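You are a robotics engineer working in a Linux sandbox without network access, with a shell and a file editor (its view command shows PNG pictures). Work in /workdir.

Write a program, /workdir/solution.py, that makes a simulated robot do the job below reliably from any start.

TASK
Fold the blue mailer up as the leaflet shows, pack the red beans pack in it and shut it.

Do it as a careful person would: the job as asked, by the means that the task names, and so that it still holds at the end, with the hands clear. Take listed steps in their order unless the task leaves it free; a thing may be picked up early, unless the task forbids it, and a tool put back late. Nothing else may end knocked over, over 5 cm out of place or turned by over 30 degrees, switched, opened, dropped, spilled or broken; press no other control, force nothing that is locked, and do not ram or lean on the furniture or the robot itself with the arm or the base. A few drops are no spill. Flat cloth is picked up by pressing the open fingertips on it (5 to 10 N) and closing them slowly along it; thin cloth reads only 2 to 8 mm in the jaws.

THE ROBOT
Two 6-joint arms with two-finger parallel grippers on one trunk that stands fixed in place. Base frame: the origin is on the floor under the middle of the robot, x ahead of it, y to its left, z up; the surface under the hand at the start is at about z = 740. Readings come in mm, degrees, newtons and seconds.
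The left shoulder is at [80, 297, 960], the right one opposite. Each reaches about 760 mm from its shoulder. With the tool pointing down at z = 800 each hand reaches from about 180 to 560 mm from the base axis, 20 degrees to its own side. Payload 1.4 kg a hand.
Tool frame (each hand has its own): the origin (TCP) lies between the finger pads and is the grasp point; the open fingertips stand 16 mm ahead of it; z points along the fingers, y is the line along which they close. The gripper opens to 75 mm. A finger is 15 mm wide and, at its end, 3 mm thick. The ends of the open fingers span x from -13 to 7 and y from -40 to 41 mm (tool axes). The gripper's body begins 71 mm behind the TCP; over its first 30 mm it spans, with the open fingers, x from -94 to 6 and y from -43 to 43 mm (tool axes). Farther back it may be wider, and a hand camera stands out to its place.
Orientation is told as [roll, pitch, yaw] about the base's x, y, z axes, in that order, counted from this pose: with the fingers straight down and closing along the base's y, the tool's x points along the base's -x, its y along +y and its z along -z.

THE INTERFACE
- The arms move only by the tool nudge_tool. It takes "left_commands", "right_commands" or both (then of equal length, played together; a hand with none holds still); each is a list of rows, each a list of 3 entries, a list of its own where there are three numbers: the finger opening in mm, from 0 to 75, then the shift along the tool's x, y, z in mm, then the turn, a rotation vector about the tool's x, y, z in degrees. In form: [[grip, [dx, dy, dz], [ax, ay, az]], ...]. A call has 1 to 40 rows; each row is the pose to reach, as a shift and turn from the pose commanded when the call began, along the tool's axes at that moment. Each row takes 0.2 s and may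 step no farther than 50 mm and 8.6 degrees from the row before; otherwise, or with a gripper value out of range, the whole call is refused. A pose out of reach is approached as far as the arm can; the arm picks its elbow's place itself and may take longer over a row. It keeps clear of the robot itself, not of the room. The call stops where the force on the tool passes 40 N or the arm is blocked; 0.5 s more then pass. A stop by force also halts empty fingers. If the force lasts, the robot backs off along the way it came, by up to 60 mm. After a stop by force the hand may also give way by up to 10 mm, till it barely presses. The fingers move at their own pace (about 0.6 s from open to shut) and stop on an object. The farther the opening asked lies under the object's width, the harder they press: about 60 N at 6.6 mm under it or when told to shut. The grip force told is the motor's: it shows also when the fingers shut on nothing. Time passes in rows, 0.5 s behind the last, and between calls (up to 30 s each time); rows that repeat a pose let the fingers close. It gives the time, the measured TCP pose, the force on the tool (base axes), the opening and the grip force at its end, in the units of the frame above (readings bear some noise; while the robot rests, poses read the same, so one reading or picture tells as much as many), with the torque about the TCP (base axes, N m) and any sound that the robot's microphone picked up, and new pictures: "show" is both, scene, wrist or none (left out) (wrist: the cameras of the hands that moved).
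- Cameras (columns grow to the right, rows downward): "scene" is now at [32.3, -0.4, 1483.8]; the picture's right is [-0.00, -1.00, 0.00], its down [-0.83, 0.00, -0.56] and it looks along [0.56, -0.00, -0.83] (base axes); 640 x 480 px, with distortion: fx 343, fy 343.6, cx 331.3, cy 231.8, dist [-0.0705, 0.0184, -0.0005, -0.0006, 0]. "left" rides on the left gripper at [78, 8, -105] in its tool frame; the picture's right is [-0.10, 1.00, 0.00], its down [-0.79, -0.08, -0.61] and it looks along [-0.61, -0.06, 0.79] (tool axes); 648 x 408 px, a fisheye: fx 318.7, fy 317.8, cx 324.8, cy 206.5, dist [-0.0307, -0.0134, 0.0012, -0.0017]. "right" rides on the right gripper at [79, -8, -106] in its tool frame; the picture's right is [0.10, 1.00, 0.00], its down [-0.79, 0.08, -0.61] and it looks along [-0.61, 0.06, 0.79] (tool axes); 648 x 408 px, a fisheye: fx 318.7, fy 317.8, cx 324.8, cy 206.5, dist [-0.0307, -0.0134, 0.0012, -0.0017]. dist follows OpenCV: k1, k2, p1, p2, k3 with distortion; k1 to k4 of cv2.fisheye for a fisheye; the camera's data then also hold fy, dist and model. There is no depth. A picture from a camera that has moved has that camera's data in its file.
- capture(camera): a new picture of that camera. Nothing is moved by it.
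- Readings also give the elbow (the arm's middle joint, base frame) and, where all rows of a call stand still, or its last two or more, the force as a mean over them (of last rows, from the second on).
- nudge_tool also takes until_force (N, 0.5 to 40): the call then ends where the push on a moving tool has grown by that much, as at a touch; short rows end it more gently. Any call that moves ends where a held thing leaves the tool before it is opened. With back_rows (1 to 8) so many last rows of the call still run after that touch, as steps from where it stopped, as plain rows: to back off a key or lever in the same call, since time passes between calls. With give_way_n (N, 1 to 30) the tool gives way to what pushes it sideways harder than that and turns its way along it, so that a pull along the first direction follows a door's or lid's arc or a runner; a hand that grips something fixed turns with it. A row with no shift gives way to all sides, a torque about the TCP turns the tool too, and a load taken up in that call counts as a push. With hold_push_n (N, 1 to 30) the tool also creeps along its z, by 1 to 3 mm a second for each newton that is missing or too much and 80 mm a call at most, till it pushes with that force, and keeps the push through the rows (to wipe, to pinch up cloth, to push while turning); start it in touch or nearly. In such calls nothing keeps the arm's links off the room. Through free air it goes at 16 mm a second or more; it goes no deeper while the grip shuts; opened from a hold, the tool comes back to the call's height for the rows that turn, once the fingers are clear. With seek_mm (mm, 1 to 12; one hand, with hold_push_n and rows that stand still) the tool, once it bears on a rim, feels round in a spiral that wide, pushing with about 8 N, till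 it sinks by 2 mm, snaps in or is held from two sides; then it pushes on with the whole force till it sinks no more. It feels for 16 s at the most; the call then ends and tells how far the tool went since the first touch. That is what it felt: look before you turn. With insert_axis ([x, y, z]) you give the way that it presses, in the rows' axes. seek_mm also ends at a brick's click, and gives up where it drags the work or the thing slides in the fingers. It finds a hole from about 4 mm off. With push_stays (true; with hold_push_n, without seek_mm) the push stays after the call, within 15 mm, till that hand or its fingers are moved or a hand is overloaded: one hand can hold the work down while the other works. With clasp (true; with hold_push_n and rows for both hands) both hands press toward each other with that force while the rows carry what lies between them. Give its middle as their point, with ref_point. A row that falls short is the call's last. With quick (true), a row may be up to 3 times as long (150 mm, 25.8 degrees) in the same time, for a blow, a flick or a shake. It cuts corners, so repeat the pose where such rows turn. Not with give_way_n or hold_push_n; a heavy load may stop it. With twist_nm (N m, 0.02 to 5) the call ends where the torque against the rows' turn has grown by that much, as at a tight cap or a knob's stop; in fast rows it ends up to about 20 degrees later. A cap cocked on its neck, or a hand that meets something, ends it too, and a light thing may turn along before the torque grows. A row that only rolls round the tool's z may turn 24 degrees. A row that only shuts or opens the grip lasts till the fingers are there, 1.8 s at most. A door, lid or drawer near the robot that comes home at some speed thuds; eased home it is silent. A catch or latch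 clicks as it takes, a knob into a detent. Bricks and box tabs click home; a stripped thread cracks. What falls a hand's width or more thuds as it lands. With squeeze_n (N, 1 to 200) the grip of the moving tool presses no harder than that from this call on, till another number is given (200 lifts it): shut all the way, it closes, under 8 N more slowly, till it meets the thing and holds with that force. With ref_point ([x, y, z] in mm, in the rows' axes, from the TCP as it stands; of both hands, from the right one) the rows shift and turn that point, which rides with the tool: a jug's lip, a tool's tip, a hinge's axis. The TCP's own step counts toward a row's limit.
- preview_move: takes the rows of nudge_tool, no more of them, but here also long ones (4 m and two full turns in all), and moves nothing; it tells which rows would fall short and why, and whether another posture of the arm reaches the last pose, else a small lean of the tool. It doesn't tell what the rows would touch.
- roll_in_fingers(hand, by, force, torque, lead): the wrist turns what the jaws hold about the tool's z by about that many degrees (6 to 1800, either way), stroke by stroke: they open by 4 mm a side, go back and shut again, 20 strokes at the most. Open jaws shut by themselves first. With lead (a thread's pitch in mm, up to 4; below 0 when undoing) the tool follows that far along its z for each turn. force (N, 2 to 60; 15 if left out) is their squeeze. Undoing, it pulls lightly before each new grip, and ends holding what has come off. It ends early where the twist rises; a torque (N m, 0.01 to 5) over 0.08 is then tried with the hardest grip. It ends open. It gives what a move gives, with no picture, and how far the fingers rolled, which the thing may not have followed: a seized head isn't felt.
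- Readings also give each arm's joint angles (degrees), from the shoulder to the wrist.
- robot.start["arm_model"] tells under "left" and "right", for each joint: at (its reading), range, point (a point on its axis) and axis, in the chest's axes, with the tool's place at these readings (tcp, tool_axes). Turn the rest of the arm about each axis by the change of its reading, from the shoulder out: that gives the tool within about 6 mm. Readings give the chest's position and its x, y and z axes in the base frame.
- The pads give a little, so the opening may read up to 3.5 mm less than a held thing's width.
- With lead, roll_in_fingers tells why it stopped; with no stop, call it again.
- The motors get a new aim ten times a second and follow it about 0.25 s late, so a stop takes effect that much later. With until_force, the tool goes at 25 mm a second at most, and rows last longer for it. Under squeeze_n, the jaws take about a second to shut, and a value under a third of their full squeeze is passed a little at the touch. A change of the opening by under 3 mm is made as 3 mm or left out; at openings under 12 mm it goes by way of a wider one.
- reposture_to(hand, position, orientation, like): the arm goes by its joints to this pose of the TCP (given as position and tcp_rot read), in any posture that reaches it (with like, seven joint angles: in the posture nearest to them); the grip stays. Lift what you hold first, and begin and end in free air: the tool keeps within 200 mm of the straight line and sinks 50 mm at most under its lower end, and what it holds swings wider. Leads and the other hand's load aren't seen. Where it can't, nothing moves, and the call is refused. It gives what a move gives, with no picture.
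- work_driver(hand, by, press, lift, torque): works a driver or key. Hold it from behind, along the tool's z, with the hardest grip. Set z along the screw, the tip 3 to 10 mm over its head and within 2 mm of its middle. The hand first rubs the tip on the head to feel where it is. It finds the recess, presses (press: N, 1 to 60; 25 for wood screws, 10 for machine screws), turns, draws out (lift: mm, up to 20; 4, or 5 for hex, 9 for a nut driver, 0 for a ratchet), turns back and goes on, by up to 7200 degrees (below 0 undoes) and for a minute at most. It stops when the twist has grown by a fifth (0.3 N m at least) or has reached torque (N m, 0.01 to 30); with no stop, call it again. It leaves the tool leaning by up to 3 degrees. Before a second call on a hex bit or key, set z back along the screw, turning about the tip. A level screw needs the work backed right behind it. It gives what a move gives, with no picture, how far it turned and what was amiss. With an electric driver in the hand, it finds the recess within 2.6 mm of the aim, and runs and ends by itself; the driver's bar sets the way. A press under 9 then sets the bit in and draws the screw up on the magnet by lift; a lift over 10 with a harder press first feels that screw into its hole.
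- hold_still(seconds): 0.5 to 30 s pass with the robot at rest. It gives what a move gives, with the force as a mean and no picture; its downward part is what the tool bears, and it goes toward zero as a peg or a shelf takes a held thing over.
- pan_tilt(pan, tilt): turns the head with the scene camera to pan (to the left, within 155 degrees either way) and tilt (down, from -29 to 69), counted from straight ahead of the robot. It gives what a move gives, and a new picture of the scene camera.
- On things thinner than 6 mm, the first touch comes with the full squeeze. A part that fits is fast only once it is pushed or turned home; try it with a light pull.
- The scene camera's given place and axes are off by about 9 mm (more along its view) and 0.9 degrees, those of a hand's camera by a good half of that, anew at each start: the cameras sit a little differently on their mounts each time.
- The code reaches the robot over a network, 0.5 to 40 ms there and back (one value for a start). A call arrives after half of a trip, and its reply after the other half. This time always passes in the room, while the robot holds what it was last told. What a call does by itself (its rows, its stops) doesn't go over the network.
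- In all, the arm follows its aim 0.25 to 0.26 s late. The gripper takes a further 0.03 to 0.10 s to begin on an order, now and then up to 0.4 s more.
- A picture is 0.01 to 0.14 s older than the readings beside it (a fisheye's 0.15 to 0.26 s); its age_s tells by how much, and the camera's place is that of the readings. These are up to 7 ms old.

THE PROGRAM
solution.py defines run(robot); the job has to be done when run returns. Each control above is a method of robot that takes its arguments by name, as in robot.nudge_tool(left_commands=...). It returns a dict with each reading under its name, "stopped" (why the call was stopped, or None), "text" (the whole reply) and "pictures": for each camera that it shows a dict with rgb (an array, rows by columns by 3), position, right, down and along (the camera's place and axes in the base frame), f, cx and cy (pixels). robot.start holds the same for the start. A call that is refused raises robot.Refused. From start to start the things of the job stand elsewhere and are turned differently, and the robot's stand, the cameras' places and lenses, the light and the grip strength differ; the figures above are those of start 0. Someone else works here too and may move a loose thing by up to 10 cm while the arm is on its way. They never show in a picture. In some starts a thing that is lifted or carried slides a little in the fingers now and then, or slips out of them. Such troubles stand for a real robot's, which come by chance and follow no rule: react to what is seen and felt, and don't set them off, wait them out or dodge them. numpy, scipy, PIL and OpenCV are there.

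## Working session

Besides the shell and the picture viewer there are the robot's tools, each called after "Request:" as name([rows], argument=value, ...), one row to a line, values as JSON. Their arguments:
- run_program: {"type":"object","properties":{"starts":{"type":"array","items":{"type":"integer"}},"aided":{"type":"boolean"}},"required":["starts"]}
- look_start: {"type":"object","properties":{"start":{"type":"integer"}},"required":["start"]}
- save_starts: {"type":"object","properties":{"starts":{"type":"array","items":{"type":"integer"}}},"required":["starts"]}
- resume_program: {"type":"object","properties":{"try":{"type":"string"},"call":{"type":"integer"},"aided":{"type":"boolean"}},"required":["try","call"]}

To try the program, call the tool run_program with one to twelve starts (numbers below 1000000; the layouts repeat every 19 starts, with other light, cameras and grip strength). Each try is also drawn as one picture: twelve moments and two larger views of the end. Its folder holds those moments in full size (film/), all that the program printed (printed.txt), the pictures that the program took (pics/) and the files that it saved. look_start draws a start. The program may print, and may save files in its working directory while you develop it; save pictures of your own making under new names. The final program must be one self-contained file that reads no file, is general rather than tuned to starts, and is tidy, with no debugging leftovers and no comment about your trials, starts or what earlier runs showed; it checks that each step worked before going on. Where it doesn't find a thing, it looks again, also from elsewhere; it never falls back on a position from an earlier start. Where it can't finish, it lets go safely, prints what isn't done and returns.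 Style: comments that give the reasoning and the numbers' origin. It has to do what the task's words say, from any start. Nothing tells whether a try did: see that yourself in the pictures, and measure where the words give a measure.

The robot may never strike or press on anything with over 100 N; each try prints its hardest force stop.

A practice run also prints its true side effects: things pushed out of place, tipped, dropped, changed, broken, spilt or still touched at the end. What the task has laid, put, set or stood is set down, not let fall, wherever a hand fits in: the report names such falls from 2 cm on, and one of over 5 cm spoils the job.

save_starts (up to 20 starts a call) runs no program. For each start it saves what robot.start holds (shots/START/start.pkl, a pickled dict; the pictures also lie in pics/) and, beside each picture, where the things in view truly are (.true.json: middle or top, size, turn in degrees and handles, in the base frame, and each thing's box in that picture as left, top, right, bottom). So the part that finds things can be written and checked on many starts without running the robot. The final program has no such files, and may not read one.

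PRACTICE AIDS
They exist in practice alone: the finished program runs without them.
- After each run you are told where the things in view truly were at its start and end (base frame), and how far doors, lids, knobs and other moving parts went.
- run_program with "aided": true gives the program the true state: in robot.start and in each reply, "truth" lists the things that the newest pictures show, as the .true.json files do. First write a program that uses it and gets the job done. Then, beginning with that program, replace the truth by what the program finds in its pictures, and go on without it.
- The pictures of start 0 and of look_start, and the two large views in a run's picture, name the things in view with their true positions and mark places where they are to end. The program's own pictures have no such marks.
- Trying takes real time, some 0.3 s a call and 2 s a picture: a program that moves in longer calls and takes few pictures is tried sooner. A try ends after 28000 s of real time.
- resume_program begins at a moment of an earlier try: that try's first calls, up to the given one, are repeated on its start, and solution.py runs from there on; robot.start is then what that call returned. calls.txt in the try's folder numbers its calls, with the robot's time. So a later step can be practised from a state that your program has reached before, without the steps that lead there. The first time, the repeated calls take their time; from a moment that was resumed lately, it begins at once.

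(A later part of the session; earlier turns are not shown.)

```bash
cd /workdir/dev; cat src/p5_job.py src/p9_steps.py
```

```text
# ------------------------------------------------------------------------------------------------------------- the job

MIRROR = np.diag([1., -1, 1, 1])
# Where the work is done: between the beam in front of the robot and the limit of its wrists, to about 10 mm.
FLAT_PLACE, BOX_PLACE = lying(332, 54, 0), lying(379, 55, 0)


def posture(p, turn=0, lean=(0, 0)):
    """A left hand's fingertips at p. At turn 0 the jaws close along y and the camera is toward the robot; at 90 they
    close along x and the camera is outward. lean tips the hand's top toward +x and +y."""
    return T(Rotation.from_rotvec((-lean[1], lean[0], 0), degrees=True).as_matrix() @ rz(-turn) @ DOWN, p)


def waypoint(frame, hand, p, turn=0, lean=(0, 0), opening=0, pad=0, force=NO_FORCE, on=EYE):
    """A waypoint from a hand's own coordinates in a frame. With pad 1 or -1, p is the tip of the finger that is
    outward or inward at turn 0. on places the posture within the frame."""
    M = on @ posture(p, turn, lean) @ T(p=(0, -pad * opening / 2, 0))
    return (frame @ (M if hand == 'left' else MIRROR @ M @ MIRROR), opening,
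            frame[:3, :3] @ (np.array(force, float) * (1, SIDE[hand], 1)))


def pressing(way, newtons, above):
    """Come down on a waypoint from above and press there."""
    return [raised(way, z) for z in (above, 15, 6)] + [(way[0], way[1], np.array([0, 0, -f])) for f in (2, newtons)]


# Beside the mailer and clear of it, with the hand's camera on it; then two other points of view, farther out.
HOMES = [((-25, 190, 155), 75, (-12, 10), 75), ((-45, 225, 195), 55, (-18, 18), 75), ((5, 240, 185), 95, (-10, 22), 75)]


class Job:
    """The robot, and what is known of the mailer: its frame and the angles of its creases."""

    def __init__(self, robot):
        self.calibration = Calibration()
        self.arms = Arms(robot, self.calibration)
        self.move = self.arms.move
        self.frame, self.fold = EYE, dict.fromkeys(CREASES, 0.)
        self.way_back = {hand: [] for hand in HANDS}  # how a hand that holds the mailer down came there

    def at(self, hand, *posture_, **details):
        return waypoint(self.frame, hand, *posture_, **details)

    def own(self, hand, force):
        return self.at(hand, NO_FORCE, force=force)[2]

    def hold(self, hand, *posture_, newtons, above):
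        return pressing(self.at(hand, *posture_), newtons, above)

    def press_down(self, hand, ways, newtons):
        """Take a hand along waypoints and press at the last one."""
        self.move({hand: ways[:-1] + [(*ways[-1][:2], np.array([0, 0, -f])) for f in (2, newtons)]})
        self.way_back[hand] = ways[::-1]

    def withdraw(self, *hands, **options):
        """Take hands off the mailer and to their places beside it."""
        ways = {hand: self.way_back[hand] or self.lift_off(hand, 100 * self.arms.way(hand)[2].any()) for hand in hands}
        self.move({hand: ways[hand] + self.home(hand) for hand in hands}, **options)
        self.way_back.update({hand: [] for hand in hands})

    def lift_off(self, hand, distance=100):
        """Stop pushing and draw back along the fingers, through the room that they take up already."""
        pose, opening, _ = self.arms.way(hand)
        ways = [(pose @ T(p=(0, 0, -share * distance)), opening, NO_FORCE) for share in (1, .7, .4, 0)]
        return [ways[-1], next((way for way in ways if self.arms.arm[hand].room(way) > 3), ways[-1])]

    def home(self, hand, view=0):
        x, y, _ = place_of(self.frame)
        return [waypoint(lying(np.clip(x, 320, 400), np.clip(y, 0, 110), 0), hand, *HOMES[view])]

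    def aside(self, hand):
        """High up, and out of the head camera's way."""
        return [waypoint(lying(0, 0, 0), hand, (270, 420, 210), 0, (0, 0), 75)]


# ------------------------------------------------------------------------------- getting to know the arms and the blank

# Postures like those of the work, from which a hand's camera sees the blank. The first ones keep well above the table,
# since the hands may then be some centimetres off.
FIRST_VIEWS = [((-50, 170, 140), 45, (-15, 15), 75), ((-40, 130, 120), 0, (10, 15), 75),
               ((10, 220, 120), 0, (5, 38), 75), ((40, 170, 120), 90, (0, 10), 75)]
CLOSE_VIEWS = [((-40, 150, 50), -15, (0, 25), 75), ((-10, 220, 50), 10, (-15, 5), 50),
               ((-20, 130, 70), 90, (-15, 30), 25), ((70, 130, 90), 110, (5, 0), 25)]


def scan(job):
    """Find the flat blank with the head camera, the hands out of its way."""
    calibration = job.calibration
    job.move({hand: job.aside(hand) for hand in HANDS})
    for pan, tilt in ((8, 62), (35, 55), (-20, 55), (8, 40)):
        job.arms.call('pan_tilt', pan=pan, tilt=tilt)
        shot, = job.arms.shots()
        rough = find_blank(shot, calibration.camera(shot))
        if rough is not None:
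            calibration.places.append(place_of(rough))
            if calibration.add(shot):
                job.frame = calibration.blank()
                return
            calibration.places.pop()
    raise Trouble("the flat mailer isn't to be seen")


def survey(job, views):
    """Look at the blank from several postures of both hands, which tells how the arms and cameras truly stand."""
    calibration = job.calibration
    for _ in range(3):
        earlier = len(calibration.sightings)
        x, y, _ = place_of(job.frame)
        for view in views:
            # A blank that lies far out is seen from as near as the hands come with ease.
            centres = {hand: lying(np.clip(x, 310, 360), s * np.clip(s * y, -140, 90), 0) for hand, s in SIDE.items()}
            job.move({hand: [waypoint(centres[hand], hand, *view)] for hand in HANDS}, rest=2, show='wrist')
            for shot in job.arms.shots():
                calibration.add(shot)
        before, later = calibration.blank(), len(calibration.sightings)
        job.move({hand: job.lift_off(hand, 40) for hand in HANDS})
        scan(job)
        if (gap(before, job.frame) < (3, 1)).all() and later - earlier >= len(views):
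            return
        del calibration.sightings[earlier:later]  # the blank was moved meanwhile
        calibration.solve()
        job.frame = calibration.blank()
    raise Trouble("the hands' cameras don't find the mailer")


# Where a hand may press, and how it leans: one of these is in its reach all the way and clear of the robot's beam.
SLIDE_SPOTS = [(20, 130, 0, 10), (20, 130, -10, 20), (20, 200, -10, 20), (20, 200, -15, 35), (20, 200, -20, 45),
               (85, 125, 0, 10), (85, 125, -10, 25), (85, 125, -15, 40), (175, 120, -10, 25), (175, 120, -20, 40)]


def slide(job, target):
    """Press two fingertips on the flat blank and draw it toward a place."""
    move = place_of(target) - place_of(job.frame)
    move[2] = np.clip((move[2] + 180) % 360 - 180, -40, 40)
    end = lying(*(place_of(job.frame) + move))
    ways = {}
    for hand in HANDS:
        options = []
        for x, y, *lean in SLIDE_SPOTS:
            start, goal = (app(frame, (x, SIDE[hand] * y, CARD)) for frame in (job.frame, end))
            first = waypoint(T(p=start), hand, NO_FORCE, 45, lean)
            # The fingers hold the card (friction 0.65) better than the table does (0.35, which the pull has to make up for).
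            pull = 9 * (.45 * (goal - start) / max(np.linalg.norm(goal - start), 8) - (0, 0, 1))
            option = [(first[0], 0, pull), (T(p=goal - start) @ first[0], 0, pull)]
            least = min(map(job.arms.arm[hand].room, option + [raised(forceless(first), 80)]))
            options.append((min(least, 12, (start[0] - 270) / 2), option))
        ways[hand] = max(options, key=lambda o: o[0])[1]
    job.move({hand: [raised(forceless(w[0]), 80)] for hand, w in ways.items()})
    job.move({hand: pressing(forceless(w[0]), 9, 30) for hand, w in ways.items()})
    job.move(ways, step=14, rest=1)
    for _ in range(2):
        lags = {hand: job.arms.lag(hand) - job.arms.way(hand)[0][:3, 3] + ways[hand][1][0][:3, 3] for hand in HANDS}
        if max(np.linalg.norm(lag[:2]) for lag in lags.values()) > 4:
            job.move({hand: [(T(p=lag * (1, 1, 0)) @ job.arms.way(hand)[0], 0, ways[hand][1][2])]
                      for hand, lag in lags.items()}, rest=1)
    job.move({hand: [(job.arms.way(hand)[0], 0, w[1][2] * k) for k in (.6, .3, 0)] + job.lift_off(hand, 80)[1:]
              for hand, w in ways.items()})


def bring_blank(job):
    for _ in range(6):
        if (abs(place_of(inv(FLAT_PLACE) @ job.frame)) < (8, 14, 4)).all():
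            return
        slide(job, FLAT_PLACE)
        scan(job)
    raise Trouble("the flat mailer doesn't slide to where both hands reach it")


# ------------------------------------------------------------------------------------------------------------ the pack

GRIP_HEIGHT = 16.  # of the fingertips over the pack's bottom: high enough for the fingers to clear the mailer's walls
PACK_WEIGHT = np.array([0, 0, 2.5])  # 8 oz, by its label


def see_pack(job):
    """Find the pack on the table: with the head camera, else from above with the right hand's."""
    job.move({hand: job.aside(hand) for hand in HANDS})
    for spot in (None, (300, 150), (380, 280), (260, 330), (300, 0)):
        if spot:
            job.move({'right': [waypoint(lying(0, 0, 0), 'right', (*spot, 230), 0, (0, 10), 75)]}, rest=2)
        shot = job.arms.capture('right' if spot else 'scene')
        found = find_pack(shot, job.calibration.camera(shot))
        if found:
            return found
    raise Trouble("the pack isn't to be seen")


def choose_grip(job, pack, goals, upright):
    """How the right hand takes the pack so that it can also set it down at one of the goals: the pose of the
    fingertips in the pack's frame, and that goal. upright is the weight given to keeping the hand so."""
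    arm, options = job.arms.arm['right'], []
    for turn in (0, 180):
        for along in range(-40, 41, 8):
            for across in (0, -6, 6):  # the pads bear a little slant
                grip = posture((np.sign(along) * max(abs(along) - 16, 0) / 2, 0, GRIP_HEIGHT), turn, (along, across))
                for goal in goals:
                    least = min(arm.room((T(p=(0, 0, z)) @ frame @ grip, 0, NO_FORCE))
                                for frame, z in ((pack, 0), (pack, 70), (goal, 0), (goal, 80)))
                    options.append((min(least, 10) - abs(along) * (.08 + upright) - abs(across) / 2, grip, goal))
    return max(options, key=lambda o: o[0])[1:]


def take_pack(job, pack, size, goals, upright):
    """Grip the pack across its width, after a look from close above. Gives the grip, the goal and the pack's pose."""
    for _ in range(4):
        grip, goal = choose_grip(job, pack, goals, upright)
        way = (pack @ grip, 75, NO_FORCE)
        job.move({'right': [raised(way, 70)]}, rest=2, show='wrist')
        shot, = job.arms.shots()
        before, (pack, size) = pack, find_pack(shot, job.calibration.camera(shot)) or see_pack(job)
        if (pack[:3, 0] @ before[:3, 0]) < 0:
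            pack = pack @ T(rz(180))
        if (gap(before, pack) < (10, 6)).all() and np.linalg.norm(job.arms.tips('right')[:2, 3] - way[0][:2, 3]) < 15:
            break
    way = (pack @ grip, 75, NO_FORCE)
    job.move({'right': [raised(way, 40), way]}, rest=1)
    if abs(job.arms.jaws('right', 0, 12) - size[1] + 1) > 4:  # a light carton: a few times its weight, no more
        job.arms.jaws('right', 75)
        job.move({'right': [raised(way, 70)]})
        raise Trouble('the fingers missed the pack')
    return grip, goal, pack


def park_pack(job):
    """Set the pack down behind the right flap's place: clear of the blank and the hands, and easy to take again."""
    goals = [lying(510, -220, turn) for turn in (0, 180)]
    for _ in range(4):
        pack, size = see_pack(job)
        if any((gap(pack, goal) < (25, 15)).all() for goal in goals):
            return
        try:
            grip, goal, pack = take_pack(job, pack, size, goals, 0)
        except Trouble:
            continue
        # Carried just off the table, so that it can't fall if it slips.
        carried = [(T(p=(0, 0, 9)) @ frame @ grip, 0, PACK_WEIGHT) for frame in (pack, goal)]
        down = (goal @ grip, 0, NO_FORCE)
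        job.move({'right': carried + [down]}, step=25, rest=1)
        job.arms.jaws('right', 75)
        job.move({'right': [raised(opened(down, 75), 80)]})
        job.arms.resync()
    raise Trouble("the pack can't be put out of the way")


def load_pack(job):
    """Carry the pack over the side wall and set it down on the mailer's floor."""
    goals = [job.frame @ T(rz(turn), (-3, 0, CARD)) for turn in (90, -90)]
    grip, goal, pack = take_pack(job, *see_pack(job), goals, .25)
    width = job.arms.opening('right')

    def over(frame, height, x=0, y=0):
        return T(p=job.frame[:3, :3] @ (x, y, height)) @ frame @ grip, 0, PACK_WEIGHT

    # Just off the table till it is beside the mailer, well in front of the lid's wing, and turned only there.
    unturned = T(pack[:3, :3], goal[:3, 3])
    path = [(pack @ grip, 0, NO_FORCE), over(pack, 10), over(unturned, 8, 10, -262), over(unturned, 8, -35, -218),
            over(goal, 8, -30, -205), over(goal, 84, -20, -195), over(goal, 84, -15, -110), over(goal, 82, -5),
            over(goal, 32), over(goal, 4), (goal @ grip, 0, -PACK_WEIGHT / 2)]
    try:
        for leg, step in ((path[1:5], 30), (path[5:8], 35), (path[8:], 20)):
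            job.move({'right': leg}, step=step, rest=1)
            if abs(job.arms.opening('right') - width) > 4:
                raise Trouble('the pack slipped out of the fingers')
        if job.arms.lag('right')[2] < -8:
            raise Trouble('the pack rests on a wall')
    except Trouble:  # take it back to the table, by the way that it came
        here = np.argmin([gap(way[0], job.arms.tips('right'))[0] for way in path])
        job.move({'right': path[here::-1]}, step=25, rest=1)
        job.arms.jaws('right', 75)
        raise
    job.arms.jaws('right', width + 8)
    job.move({'right': [(over(goal, z, x)[0], width + 8, NO_FORCE) for z, x in ((42, 0), (82, -7))]})


def pack_inside(job):
    """Whether the head camera shows the pack's red and white top between the mailer's walls."""
    shot, cell = job.arms.capture('scene'), 2.
    xs, ys = np.arange(-WALL_X, WALL_X, cell), np.arange(-WING_Y, WING_Y, cell)
    warm = (shot.blueness < .07) & (shot.red > 60)
    seen = shot.from_above(warm, inv(job.frame) @ job.calibration.camera(shot), CARD + PACK[2], xs, ys)
    top = np.array([(-1, -1), (-1, 1), (1, 1), (1, -1)]) * PACK[:2] / 2
    return match_shape(seen, [top], range(75, 106, 5), cell)[1] > .55


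def prepare(job):
    """Get to know the arms, and bring the blank to where both hands reach all of it."""
    scan(job)
    survey(job, FIRST_VIEWS)
    park_pack(job)
    bring_blank(job)
    survey(job, CLOSE_VIEWS)


# ----------------------------------------------------------------------------------------- the steps and their checks

def look(job, expected=None, hands=HANDS):
    """Take hands off the mailer and find its place and creases anew. expected gives the angles that a step should have
    left. Where the pictures fit no such state, look from elsewhere and take no crease for granted."""
    folds = [{**job.fold, 'floor': 0, **expected}, job.fold] if expected else [job.fold]
    loose, view = list(expected or ()), 0
    job.withdraw(*hands, rest=2, show='both')
    for _ in range(5):
        shots = sorted(job.arms.shots(), key=lambda shot: shot.camera in HANDS)
        views = [(shot, job.calibration.camera(shot)) for shot in shots]
        frame, fold = fit_mailer(views, job.frame, folds, loose)
        if doubt(views, frame, fold) < .3:
            moved, job.frame, job.fold, folds = gap(job.frame, frame), frame, fold, [fold]
            if (moved < (40, 15)).all():  # else the hands weren't where they see it best
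                return job.arms.resync() if hands == HANDS else None
        else:
            loose, view = CREASES, (view + 1) % len(HOMES)
        job.move({hand: job.home(hand, view) for hand in hands}, rest=2, show='both')
    raise Trouble("the mailer isn't seen in any state that it may be in")


def let_go(job):
    """After a mishap: free any card that the jaws hold and draw the hands back, last the one that holds it down."""
    for hand in sorted(HANDS, key=lambda hand: len(job.way_back[hand])):
        job.arms.arm[hand].contact, width = TIP, job.arms.opening(hand)
        if 1 < width < 45:
            job.arms.jaws(hand, 26 if width < 6 else 55)  # a hooked flap springs wide
        way_back, job.way_back[hand] = job.way_back[hand], []
        job.move({hand: way_back or job.lift_off(hand)})


def attempt(job, action, expected=None):
    try:
        action()
    except Trouble as trouble:
        print('Mishap:', trouble)
        let_go(job)
    look(job, expected)


# Where the mailer has to stand for the hands to reach: a place, and how far off it may be in x, y and yaw.
FLAT_ZONE, BOX_ZONE, LID_ZONE = (FLAT_PLACE, (11, 20, 7)), (BOX_PLACE, (8, 15, 5)), (lying(372, 55, 0), (22, 25, 10))


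def centre(job, place, slack):
    for _ in range(5):
        if (abs(place_of(inv(place) @ job.frame)) < slack).all():
            return
        attempt(job, partial(shift if job.fold['front'] > 45 else slide, job, place))
    raise Trouble("the mailer can't be drawn to where the hands reach it")


def achieve(job, aim, zone, action, expected, short, check=lambda: True):
    """Repeat a step till the pictures show its creases at most short of their expected angles, and the check holds."""
    for tries_left in (3, 2, 1, 0, -1):
        if all(job.fold[name] > angle - short for name, angle in expected.items()) and check():
            return
        if tries_left < 0:
            raise Trouble(f'it failed to {aim}')
        centre(job, *zone)
        attempt(job, action, expected)


def raise_walls(job):
    if job.fold['front'] < 45:
        tilt_floor(job)
        fold_front(job)
        behind_lid(job, 22)  # the lid outweighs the floor, so it needs a prop before the front wall is let go
        release_front(job)
        look(job, {'front': 65, 'back': 22, 'left inner': 40}, ['left'])
        hold_flap(job)
    else:
        hold_flap(job)
        look(job, {'floor': 0, 'back': job.fold['back'] + job.fold['floor']}, ['right'])
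        if job.fold['back'] < 80:
            behind_lid(job, job.fold['back'])
    if job.fold['back'] < 80:
        overbend_back(job)
    if job.fold['front'] < 80:
        overbend_front(job)


def right_walls(job, hand, least):
    if job.fold['back'] < least:
        right_back_wall(job, hand)
    if job.fold['front'] < least:
        right_front_wall(job, hand)


def fold_ears(job, hand):
    hold_floor(job, OTHER[hand], 18)
    right_walls(job, hand, 76)
    if job.fold[hand + ' back ear'] < 75:
        fold_back_ear(job, hand)
    if job.fold[hand + ' front ear'] < 75:
        fold_front_ear(job, hand)


def hook_flap(job, hand):
    hold_floor(job, OTHER[hand], 18)
    roll_flap(job, hand, max(job.fold[hand + ' inner'] - 6, 12))
    right_walls(job, hand, 86)


def square_walls(job, hand):
    hold_floor(job, OTHER[hand], 18)
    right_walls(job, hand, 86)


def close_side(job, hand):
    hold_floor(job, OTHER[hand], 25)
    if job.fold[hand + ' top'] < 45:
        job.arms.clicks = 0
        stand_flap(job, hand)
    else:  # it is in, but its tabs aren't
        job.move({hand: [astride_side(job, hand, (54, 150), (100, 125), NO_FORCE, -16, -19)]})
    lock_flap(job, hand)


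# The steps, in the leaflet's order. The expected angles are those that the creases spring back to.

def fold_up(job):
    prepare(job)
    look(job)
    for hand in ('right', 'left'):
        achieve(job, f'curl the {hand} flap', FLAT_ZONE, partial(curl, job, hand), {hand + ' inner': 11}, 5)
    achieve(job, 'raise the front and back walls', FLAT_ZONE, partial(raise_walls, job),
            {'floor': 0, 'front': 87, 'back': 87}, 9)
    for hand in HANDS:
        achieve(job, f'fold the {hand} ears in', BOX_ZONE, partial(fold_ears, job, hand),
                {hand + ' back ear': 89, hand + ' front ear': 89}, 16)
    for hand in HANDS:
        achieve(job, f'bend the {hand} flap to a hook', BOX_ZONE, partial(hook_flap, job, hand),
                {hand + ' inner': 98}, 11)
        achieve(job, 'set the walls upright', BOX_ZONE, partial(square_walls, job, hand), {'front': 87, 'back': 87}, 5)
        achieve(job, f'lock the {hand} side', BOX_ZONE, partial(close_side, job, hand),
                {hand + ' outer': 90, hand + ' top': 79, hand + ' inner': 100}, 6, lambda: job.arms.clicks >= 2)


def pack_beans(job):
    achieve(job, 'bend the lid back', LID_ZONE, partial(open_lid, job), {'lid': -12}, 30, lambda: lid_angle(job) < -4)
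    achieve(job, 'put the pack in', LID_ZONE, partial(load_pack, job), {}, 0, partial(pack_inside, job))


def shut(job):
    for hand in HANDS:
        achieve(job, f'fold the {hand} wing', LID_ZONE, partial(fold_wing, job, hand), {'lid': -4, hand + ' wing': 92}, 14)
    achieve(job, 'fold the tuck flap', LID_ZONE, partial(fold_tuck, job), {'lid': 0, 'tuck': 52}, 14)
    achieve(job, 'shut the lid', LID_ZONE, partial(shut_lid, job), {'lid': 91, 'tuck': 88}, 30, lambda: job.fold['lid'] > 80)


def run(robot):
    job = Job(robot)
    parts = [(fold_up, 'folding the mailer up'), (pack_beans, 'packing the beans'), (shut, 'shutting the mailer')]
    try:
        while parts:
            parts[0][0](job)
            parts.pop(0)
        print('The mailer is folded, packed and shut.')
    except Trouble as trouble:
        print(f'Stopped because {trouble}. Not done:', ', '.join(name for _, name in parts))
        with suppress(Trouble):
            let_go(job)
```

```bash
cd /workdir/dev; cat src/p2b_fit.py src/p3_pack.py src/p8_lid.py
```

```text
# ------------------------------------------------------------------------------------------- seeing the folded mailer
# A view is a shot with its camera's pose in the base frame. A fold gives the angle of each crease by its panel's name.

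CREASES = list(PANELS)
LIMITS = {'floor': 40, 'lid': 92, 'outer': 92}  # these creases don't stay farther bent


def agreement(views, frame, fold):
    """How well the mailer in this state explains the pictures."""
    frames, total = stacked_frames(fold), 0.
    faces = folded(frames, FACE_PANEL, FACE_POINT)
    for shot, camera in views:
        camera = inv(frame) @ camera
        _, _, pixels, normals, outline = edge_points(shot, camera, frames, True)
        good, bad = shot.outline_marks(pixels[outline], normals[outline])
        cuts = shot.read(shot.near_line, pixels[~outline]) - .3 * shot.read(shot.card, pixels[~outline])
        missing = shot.read(shot.light, shot.project(app(inv(camera), faces)))
        total += .6 * (good - bad).sum() + cuts.sum() - .5 * missing.sum()
    return total


def search_place(view, frame, fold, span, turn):
    """The frame, up to span and turn away, at which the mailer's outline fits a picture of the head camera best."""
    (shot, camera), frames = view, stacked_frames(fold)
    panels, points, _, normals, _ = edge_points(shot, inv(frame) @ camera, frames)
    points, normals = folded(frames, panels, points)[::3], normals[::3]
    steps = np.arange(-span, span + 1, 5.)
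    shifts = np.stack(np.meshgrid(steps, steps, [0]), -1).reshape(-1, 1, 3)
    found = []
    for yaw in np.arange(-turn, turn + 1, 2.5):
        turned = frame @ T(rz(yaw))
        pixels = shot.project(app(inv(camera), app(turned, points) + shifts))
        good, bad = shot.outline_marks(pixels, normals @ rz(yaw)[:2, :2])
        score = (good - bad / 2).sum(1)
        found.append((score.max(), T(p=shifts[score.argmax(), 0]) @ turned))
    return max(found, key=lambda f: f[0])[1]


def telling_creases(fold):
    """The creases that pictures can tell. A side's narrow top isn't told from its inner wall, and once the side is
    locked it hides that wall and the ears."""
    hidden = [f'{hand} {part}' for hand in HANDS if fold[hand + ' top'] > 45 for part in ('inner', 'front ear', 'back ear')]
    return [name for name in CREASES if name not in hidden and not name.endswith('top')]


def refine(views, frame, fold, free):
    """Fit the mailer's place and the free creases to the nearest edges in the pictures. The cameras may give a little."""
    count = 3 + len(free)
    sizes = np.concatenate([np.full(3, 30.), np.full(len(free), 6.)]
                           + [np.repeat((.7, .25) if shot.camera in HANDS else (1.5, .1), 3) for shot, _ in views])

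    def state(x):
        placed = frame @ T(rz(x[2]), (x[0], x[1], 0))
        angles = {**fold, **{name: fold[name] + change for name, change in zip(free, x[3:])}}
        return placed, angles, [inv(placed) @ c @ exp6(v) for (_, c), v in zip(views, x[count:].reshape(-1, 6))]

    def misfit(step):
        _, angles, cameras = state(x + step)
        frames = stacked_frames(angles)
        return np.concatenate([((shot.project(app(inv(camera), folded(frames, panels, points))) - pixels) * normals).sum(1)
                               / shot.slack * 2 for camera, (shot, panels, points, pixels, normals) in zip(cameras, pairs)])

    x = np.zeros(len(sizes))
    for reach in (2., 1.5, 1., .75):
        _, angles, cameras = state(x)
        pairs = []
        for (shot, _), camera in zip(views, cameras):
            panels, points, pixels, normals, outline = edge_points(shot, camera, stacked_frames(angles), True)
            offsets, found = np.where(outline, *(search(pixels, normals, reach * shot.slack)
                                                 for search in (shot.find_outline, shot.find_cut)))
            pairs.append((shot, *(a[found > 0] for a in (panels, points, pixels + offsets[:, None] * normals, normals))))
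        for _ in range(2):
            x += robust_step(misfit, len(x), reach / 2, np.diag(4 / sizes ** 2), x)[0]
    return state(x)[:2]


def doubt(views, frame, fold):
    """The share of the mailer's outline that the pictures speak against."""
    good, bad = 0., 20.
    for shot, camera in views:
        _, _, pixels, normals, _ = edge_points(shot, inv(frame) @ camera, stacked_frames(fold))
        good, bad = np.add((good, bad), np.sum(shot.outline_marks(pixels, normals), 1))
    return bad / (good + bad)


def fit_mailer(views, frame, folds, loose):
    """The mailer's frame and fold, from the pictures and from folds that it may be in. Each of the loose creases is
    tried through its whole swing. The first view is the head camera's."""
    found = []
    for fold in folds:
        free = [name for name in telling_creases(fold) if name != 'floor' or name in loose]
        place = search_place(views[0], frame, fold, 110, 25)
        place, fold = refine(views, search_place(views[0], place, fold, 10, 5), fold, free)
        for name in (name for name in loose if name in free):
            angles = fold[name] + np.arange(-140, 141, 4.)
            angles = angles[(angles > -30) & (angles <= LIMITS.get(name.split()[-1], 115))]
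            # A small charge for each degree keeps a crease that is out of sight where it is supposed to be.
            fold[name] = max(angles, key=lambda a: agreement(views, place, {**fold, name: a}) - .1 * abs(a - fold[name]))
        place, fold = refine(views, place, fold, free)
        found.append((agreement(views, place, fold), place, fold))
    return max(found, key=lambda f: f[0])[1:]


PACK = np.array([145., 56., 36.])  # length, width, height


def red_outlines(shot):
    """For each red patch the pixels along its rim that border on something light, and its area."""
    red, green, blue = cv2.split(shot.rgb)
    redness = red + blue - 2 * green  # nil or less on wood and on white
    pink = (np.median(green) > 235) & (red > 235) & (green < 222) & (redness > -25)  # red in an overexposed picture
    mask = (((redness > 15) | pink) & (red > blue + 25)).astype(np.uint8)
    mask = cv2.morphologyEx(mask, cv2.MORPH_CLOSE, np.ones((5, 5), np.uint8))
    dark = cv2.dilate((shot.rgb.max(2) < 60).astype(np.uint8) & (1 - mask), np.ones((7, 7), np.uint8))
    for contour in cv2.findContours(mask, cv2.RETR_EXTERNAL, cv2.CHAIN_APPROX_NONE)[0]:
        hull = cv2.convexHull(contour)  # the white label may break through the red rim
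        if cv2.contourArea(hull) > 300:
            rim = np.array([p for p in contour[:, 0] if cv2.pointPolygonTest(hull, p.astype(float), True) < 1.5
                            and not dark[p[1], p[0]]], float)
            if len(rim) > 40:
                yield rim[::len(rim) // 80 + 1], cv2.contourArea(hull)


def find_pack(shot, camera):
    """The pose of the pack on the table (x along it) and its size as it lies, or None."""
    def misfit(place, size, rim):
        corners = np.array([(x, y, z) for x in (-.5, .5) for y in (-.5, .5) for z in (0, 1)]) * size
        pixels = shot.project(app(inv(camera) @ lying(*place), corners))
        hull = pixels[cv2.convexHull(pixels.astype(np.float32), returnPoints=False)[:, 0]]
        out = unit(np.roll(hull, -1, 0) - hull)[:, ::-1] * (1, -1)
        return ((rim[:, None] - hull) * out).sum(2).max(1) + .2, cv2.contourArea(hull.astype(np.float32))

    found = []
    xs, ys = np.arange(100, 800, 4.), np.arange(-550, 450, 4.)
    grid = np.stack(np.meshgrid(xs, ys, TABLE + 20), -1).reshape(-1, 3)
    seen = shot.project(app(inv(camera), grid))
    for rim, area in red_outlines(shot):
        x, y, _ = grid[np.linalg.norm(seen - (rim.min(0) + rim.max(0)) / 2, axis=1).argmin()]
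        for size in (PACK, PACK[[0, 2, 1]]):  # flat, or on its narrow side after a fall
            for yaw in (0, 45, 90, 135):
                fit = least_squares(lambda p: misfit(p, size, rim)[0], (x, y, yaw), loss='soft_l1', max_nfev=25)
                e, expected = misfit(fit.x, size, rim)
                if .7 < area / expected < 1.2 and 100 < fit.x[0] < 800 and abs(fit.x[1]) < 550:
                    cost = abs(e).mean() + abs(np.log(area / expected)) + .3 * (size[2] > size[1])
                    found.append((cost, lying(*fit.x), size))
    best = min(found, key=lambda f: f[0], default=(np.inf,))
    return best[1:] if best[0] < 2.5 else None


# ------------------------------------------------------------------------------------------------------------- the lid

def lid_frames(lid, tuck=0):
    frames = panel_frames({'back': 90, 'lid': lid, 'tuck': tuck})
    return frames['lid'], frames['tuck']


def lid_angle(job):
    """How far the lid leans in from upright."""
    return job.fold['back'] + job.fold['lid'] - 90


def on_lid(job, hand, lid, opening=0, out=0, down=0, lean=50):
    """The fingers about the lid, reaching in over its upper edge."""
    return job.at(hand, (WALL_X + MID, 44, 150) + out * slant(lean), 90, (0, lean), opening, 0, (0, 0, -down),
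                  lid_frames(lid)[0] @ inv(lid_frames(0)[0]))


def hold_ridge(job, x=0):
    """The left hand presses on the left side wall, clear of the lid and its wing. The wall is only 10 mm thick, so
    the hand may slide off outside; it then tries farther in."""
    for y in (92, 89, 86):
        way = job.at('left', (x, y, 67), 0, (-15, 46))
        job.press_down('left', [job.at('left', (x, 170, 140), 10, (-15, 40)), raised(way, 35)] + [raised(way, 6)] * 3
                       + [way], 14)
        job.arms.wait(.5)
        if job.arms.lag('left')[2] < 15:
            return
        job.move({'left': [job.at('left', (x - 10, 120, 70), 0, (-15, 46))]})
    raise Trouble("the left hand doesn't find the side wall")


def open_lid(job):
    """Bend the lid back: with the pack in its jaws the hand is wider than the mailer."""
    def way(*details, **more):
        return on_lid(job, 'right', *details, lean=72, **more)  # nearly level, or the wrist couldn't follow

    hold_floor(job, 'left', 22)
    job.move({'right': [way(lid_angle(job), 40, out) for out in (125, 0)]})
    pinch(job, 'right', 45)
    job.move({'right': [way(lid, down=2) for lid in (-10, -22, -34)]}, rest=5)
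    job.move({'right': [way(-14)]})
    job.arms.jaws('right', 40)
    job.move({'right': [way(-14, 40, 125)]})


#            angle reach out  z   turn    lean   force
WING_PATH = [(-20, 38, 7, 112, -15, -2, 50, 0), (20, 38, 7, 112, -15, -12, 50, 4), (55, 40, 7, 114, -5, -27, 48, 2.6),
             (75, 42, 7, 116, 45, -33, 46, 2), (95, 42, 6, 118, 90, -24, 48, 1.8), (125, 40, 5, 118, 90, -21, 50, 1.8),
             (160, 40, 3, 118, 90, -23, 50, 1.8)]


def fold_wing(job, hand):
    """One hand holds the lid while the other takes a wing round and holds it bent."""
    def way(angle, effort=1.):
        reach, out, z, turn, *lean, newtons = path_at(WING_PATH, angle)
        p, inward = by_ear(BACK, angle, reach, out, z)
        return job.at(hand, p + (MID, WING_Y - EAR_Y, 0), turn, lean, force=effort * newtons * inward)

    holder = OTHER[hand]
    job.move({holder: [on_lid(job, holder, lid_angle(job), 40, out) for out in (110, 0)],
              hand: [job.at(hand, (70, 215, 150), 0, (-2, 45))]})
    pinch(job, holder, 45)
    job.move({holder: [on_lid(job, holder, lid_angle(job), down=4), on_lid(job, holder, 3, down=8)]})
    job.move({hand: [way(a) for a in (-25, -5, 10, 25, 40, 55, 65, 75, 85, 95, 110, 125, 140, 152)]})
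    job.arms.wait(5)
    job.move({hand: [way(135, .6), way(115, .3), way(95, 0), way(80, 0)]})
    job.move({holder: [on_lid(job, holder, 0)]})
    job.arms.jaws(holder, 40)
    job.move({holder: [on_lid(job, holder, 0, 40, 110), job.at(holder, (20, 200, 220), 60, (-10, 30), 40)],
              hand: [job.at(hand, (10, 180, 160), 70, (-10, 35)), job.at(hand, (20, 210, 200), 60, (-10, 30))]})


def fold_tuck(job):
    """Pinch the tuck flap and turn it down, taking the lid back a little so that the wrist can follow."""
    def way(lid, tuck, opening=0, down=0, up=27, y=30):
        return job.at('right', NO_FORCE, 90, (0, 48), opening, force=(0, 0, -down),
                      on=lid_frames(lid, tuck)[1] @ T(ry(90), (TUCK_X + up, y, MID)))

    lid, tuck = lid_angle(job), job.fold['tuck']
    hold_ridge(job)
    job.move({'right': [way(lid, tuck, 40, up=90, y=85), way(lid, tuck, 40)]})
    pinch(job, 'right', 50)
    job.move({'right': [way(*angles, down=3) for angles in
                        ((0, 0), (0, 12), (0, 25), (0, 45), (-6, 65), (-14, 82), (-22, 97))]})
    job.arms.wait(8)
    job.move({'right': [way(-14, 82, down=3), way(-6, 65, down=1), way(0, 52)]})
    job.arms.jaws('right', 30)
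    job.move({'right': [way(0, 52, 30, up=75, y=70)]})


def astride_lid(job, far, near, force=NO_FORCE):
    """The right hand's jaws with their tips at these points in the mailer's middle plane."""
    dx, _, dz = np.subtract(far, near)
    return job.at('right', NO_FORCE, 90, (0, lerp(far[0], (25, 60), (25, 45))), np.hypot(dx, dz), 0, force,
                  T(ry(np.degrees(np.arctan2(-dz, dx))), np.add(far, near) / 2))


def feel_lid(job):
    """With the right hand's fingertips on the lid and the tuck flap: the lid's angle, and how far from the crease
    between the two they bear on the flap and on the lid."""
    pose, width = inv(job.frame) @ job.arms.tips('right'), job.arms.opening('right')
    near, far = sorted(app(pose, [(0, k * width / 2, 0) for k in (-1, 1)]), key=lambda p: p[0])
    x, _, z = far - app(lid_frames(0)[0], (LID_X, 0, MID))
    lid = np.degrees(np.arctan2(-x, z))
    on_tuck = np.linalg.norm((near - app(lid_frames(lid)[0], (TUCK_X, 0, MID)))[::2])
    return lid, np.clip(on_tuck, 22, 38), np.clip(TUCK_X - LID_X - np.hypot(x, z), 18, 32)


def lower_lid(job):
    """With one finger on the lid and one on the tuck flap, bend the flap past square and bring the lid down, so that
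    the flap enters behind the front wall (it clears that from 105 degrees on)."""
    def corner(lid, tuck, on_tuck, on_top, push=0, behind=0, effort=1):
        top, flap = lid_frames(lid, tuck)
        force = effort * lerp(tuck, (55, 80), (0, 4)) * np.array([lerp(lid, (8, 18), (.3, 0)), 0, -1]) + push * top[:3, 2]
        return astride_lid(job, app(top, (TUCK_X - on_top, 0, -1 - behind)), app(flap, (TUCK_X + on_tuck, 0, -1)), force)

    start = max(lid_angle(job), 0)
    first = corner(lid_angle(job), job.fold['tuck'] - 8, 42, -32, behind=10, effort=0)
    hold_ridge(job, -30)
    job.move({'right': [job.at('right', (20, 120, 240), 85, (0, 40), 45), raised(first, 25), first]})
    follow(job, 'right', [corner(start + 4, 65, 42, -18, behind=10), corner(start + 7, 88, 40, 4, behind=10),
                          corner(start + 9, 108, 38, 20, behind=6), corner(start + 11, 117, 36, 25)], 12)
    push, (lid, *grip) = 1., feel_lid(job)
    for goal in (20, 28, 36, 47, 56, 63, 68):
        for _ in range(3):
            if lid < goal - 4:
                job.move({'right': [corner(goal, 117, *grip, push)]}, step=20, rest=1)
                lid, *felt = feel_lid(job)
                push = np.clip(push + .2 * (goal - lid), -1, 6)  # a degree of lag takes about 0.3 N to make up
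                grip = felt if goal <= 36 else grip  # later the mailer is free to slide, which would falsify it
        if goal == 36:
            job.withdraw('left')  # the wing is about to come down on it
            push = min(push, 1.5)
    if lid < 62:
        raise Trouble("the lid doesn't come down")


def shut_lid(job):
    """Bring the lid down, press it home and hold it till its crease has set."""
    def press(lid, newtons):
        far = app(lid_frames(lid)[0], (TUCK_X - 26, 0, -1))
        return astride_lid(job, far, far - 52 * ry(-lerp(lid, (68, 85), (18, 0)))[:, 0], (0, 0, -newtons))

    if lid_angle(job) < 62:
        lower_lid(job)
    else:  # the tuck flap is in already
        job.move({'right': [raised(press(68, 0), 50)]})
    job.move({'right': [press(68, 2)]}, rest=2)
    job.move({'right': [press(76, 3), press(84, 4), press(90, 5)]}, rest=1)
    job.move({'right': [press(91, 14)]}, rest=3)
    job.arms.wait(10)
    job.move({'right': [press(91, 0), raised(press(90, 0), 60)]})
```

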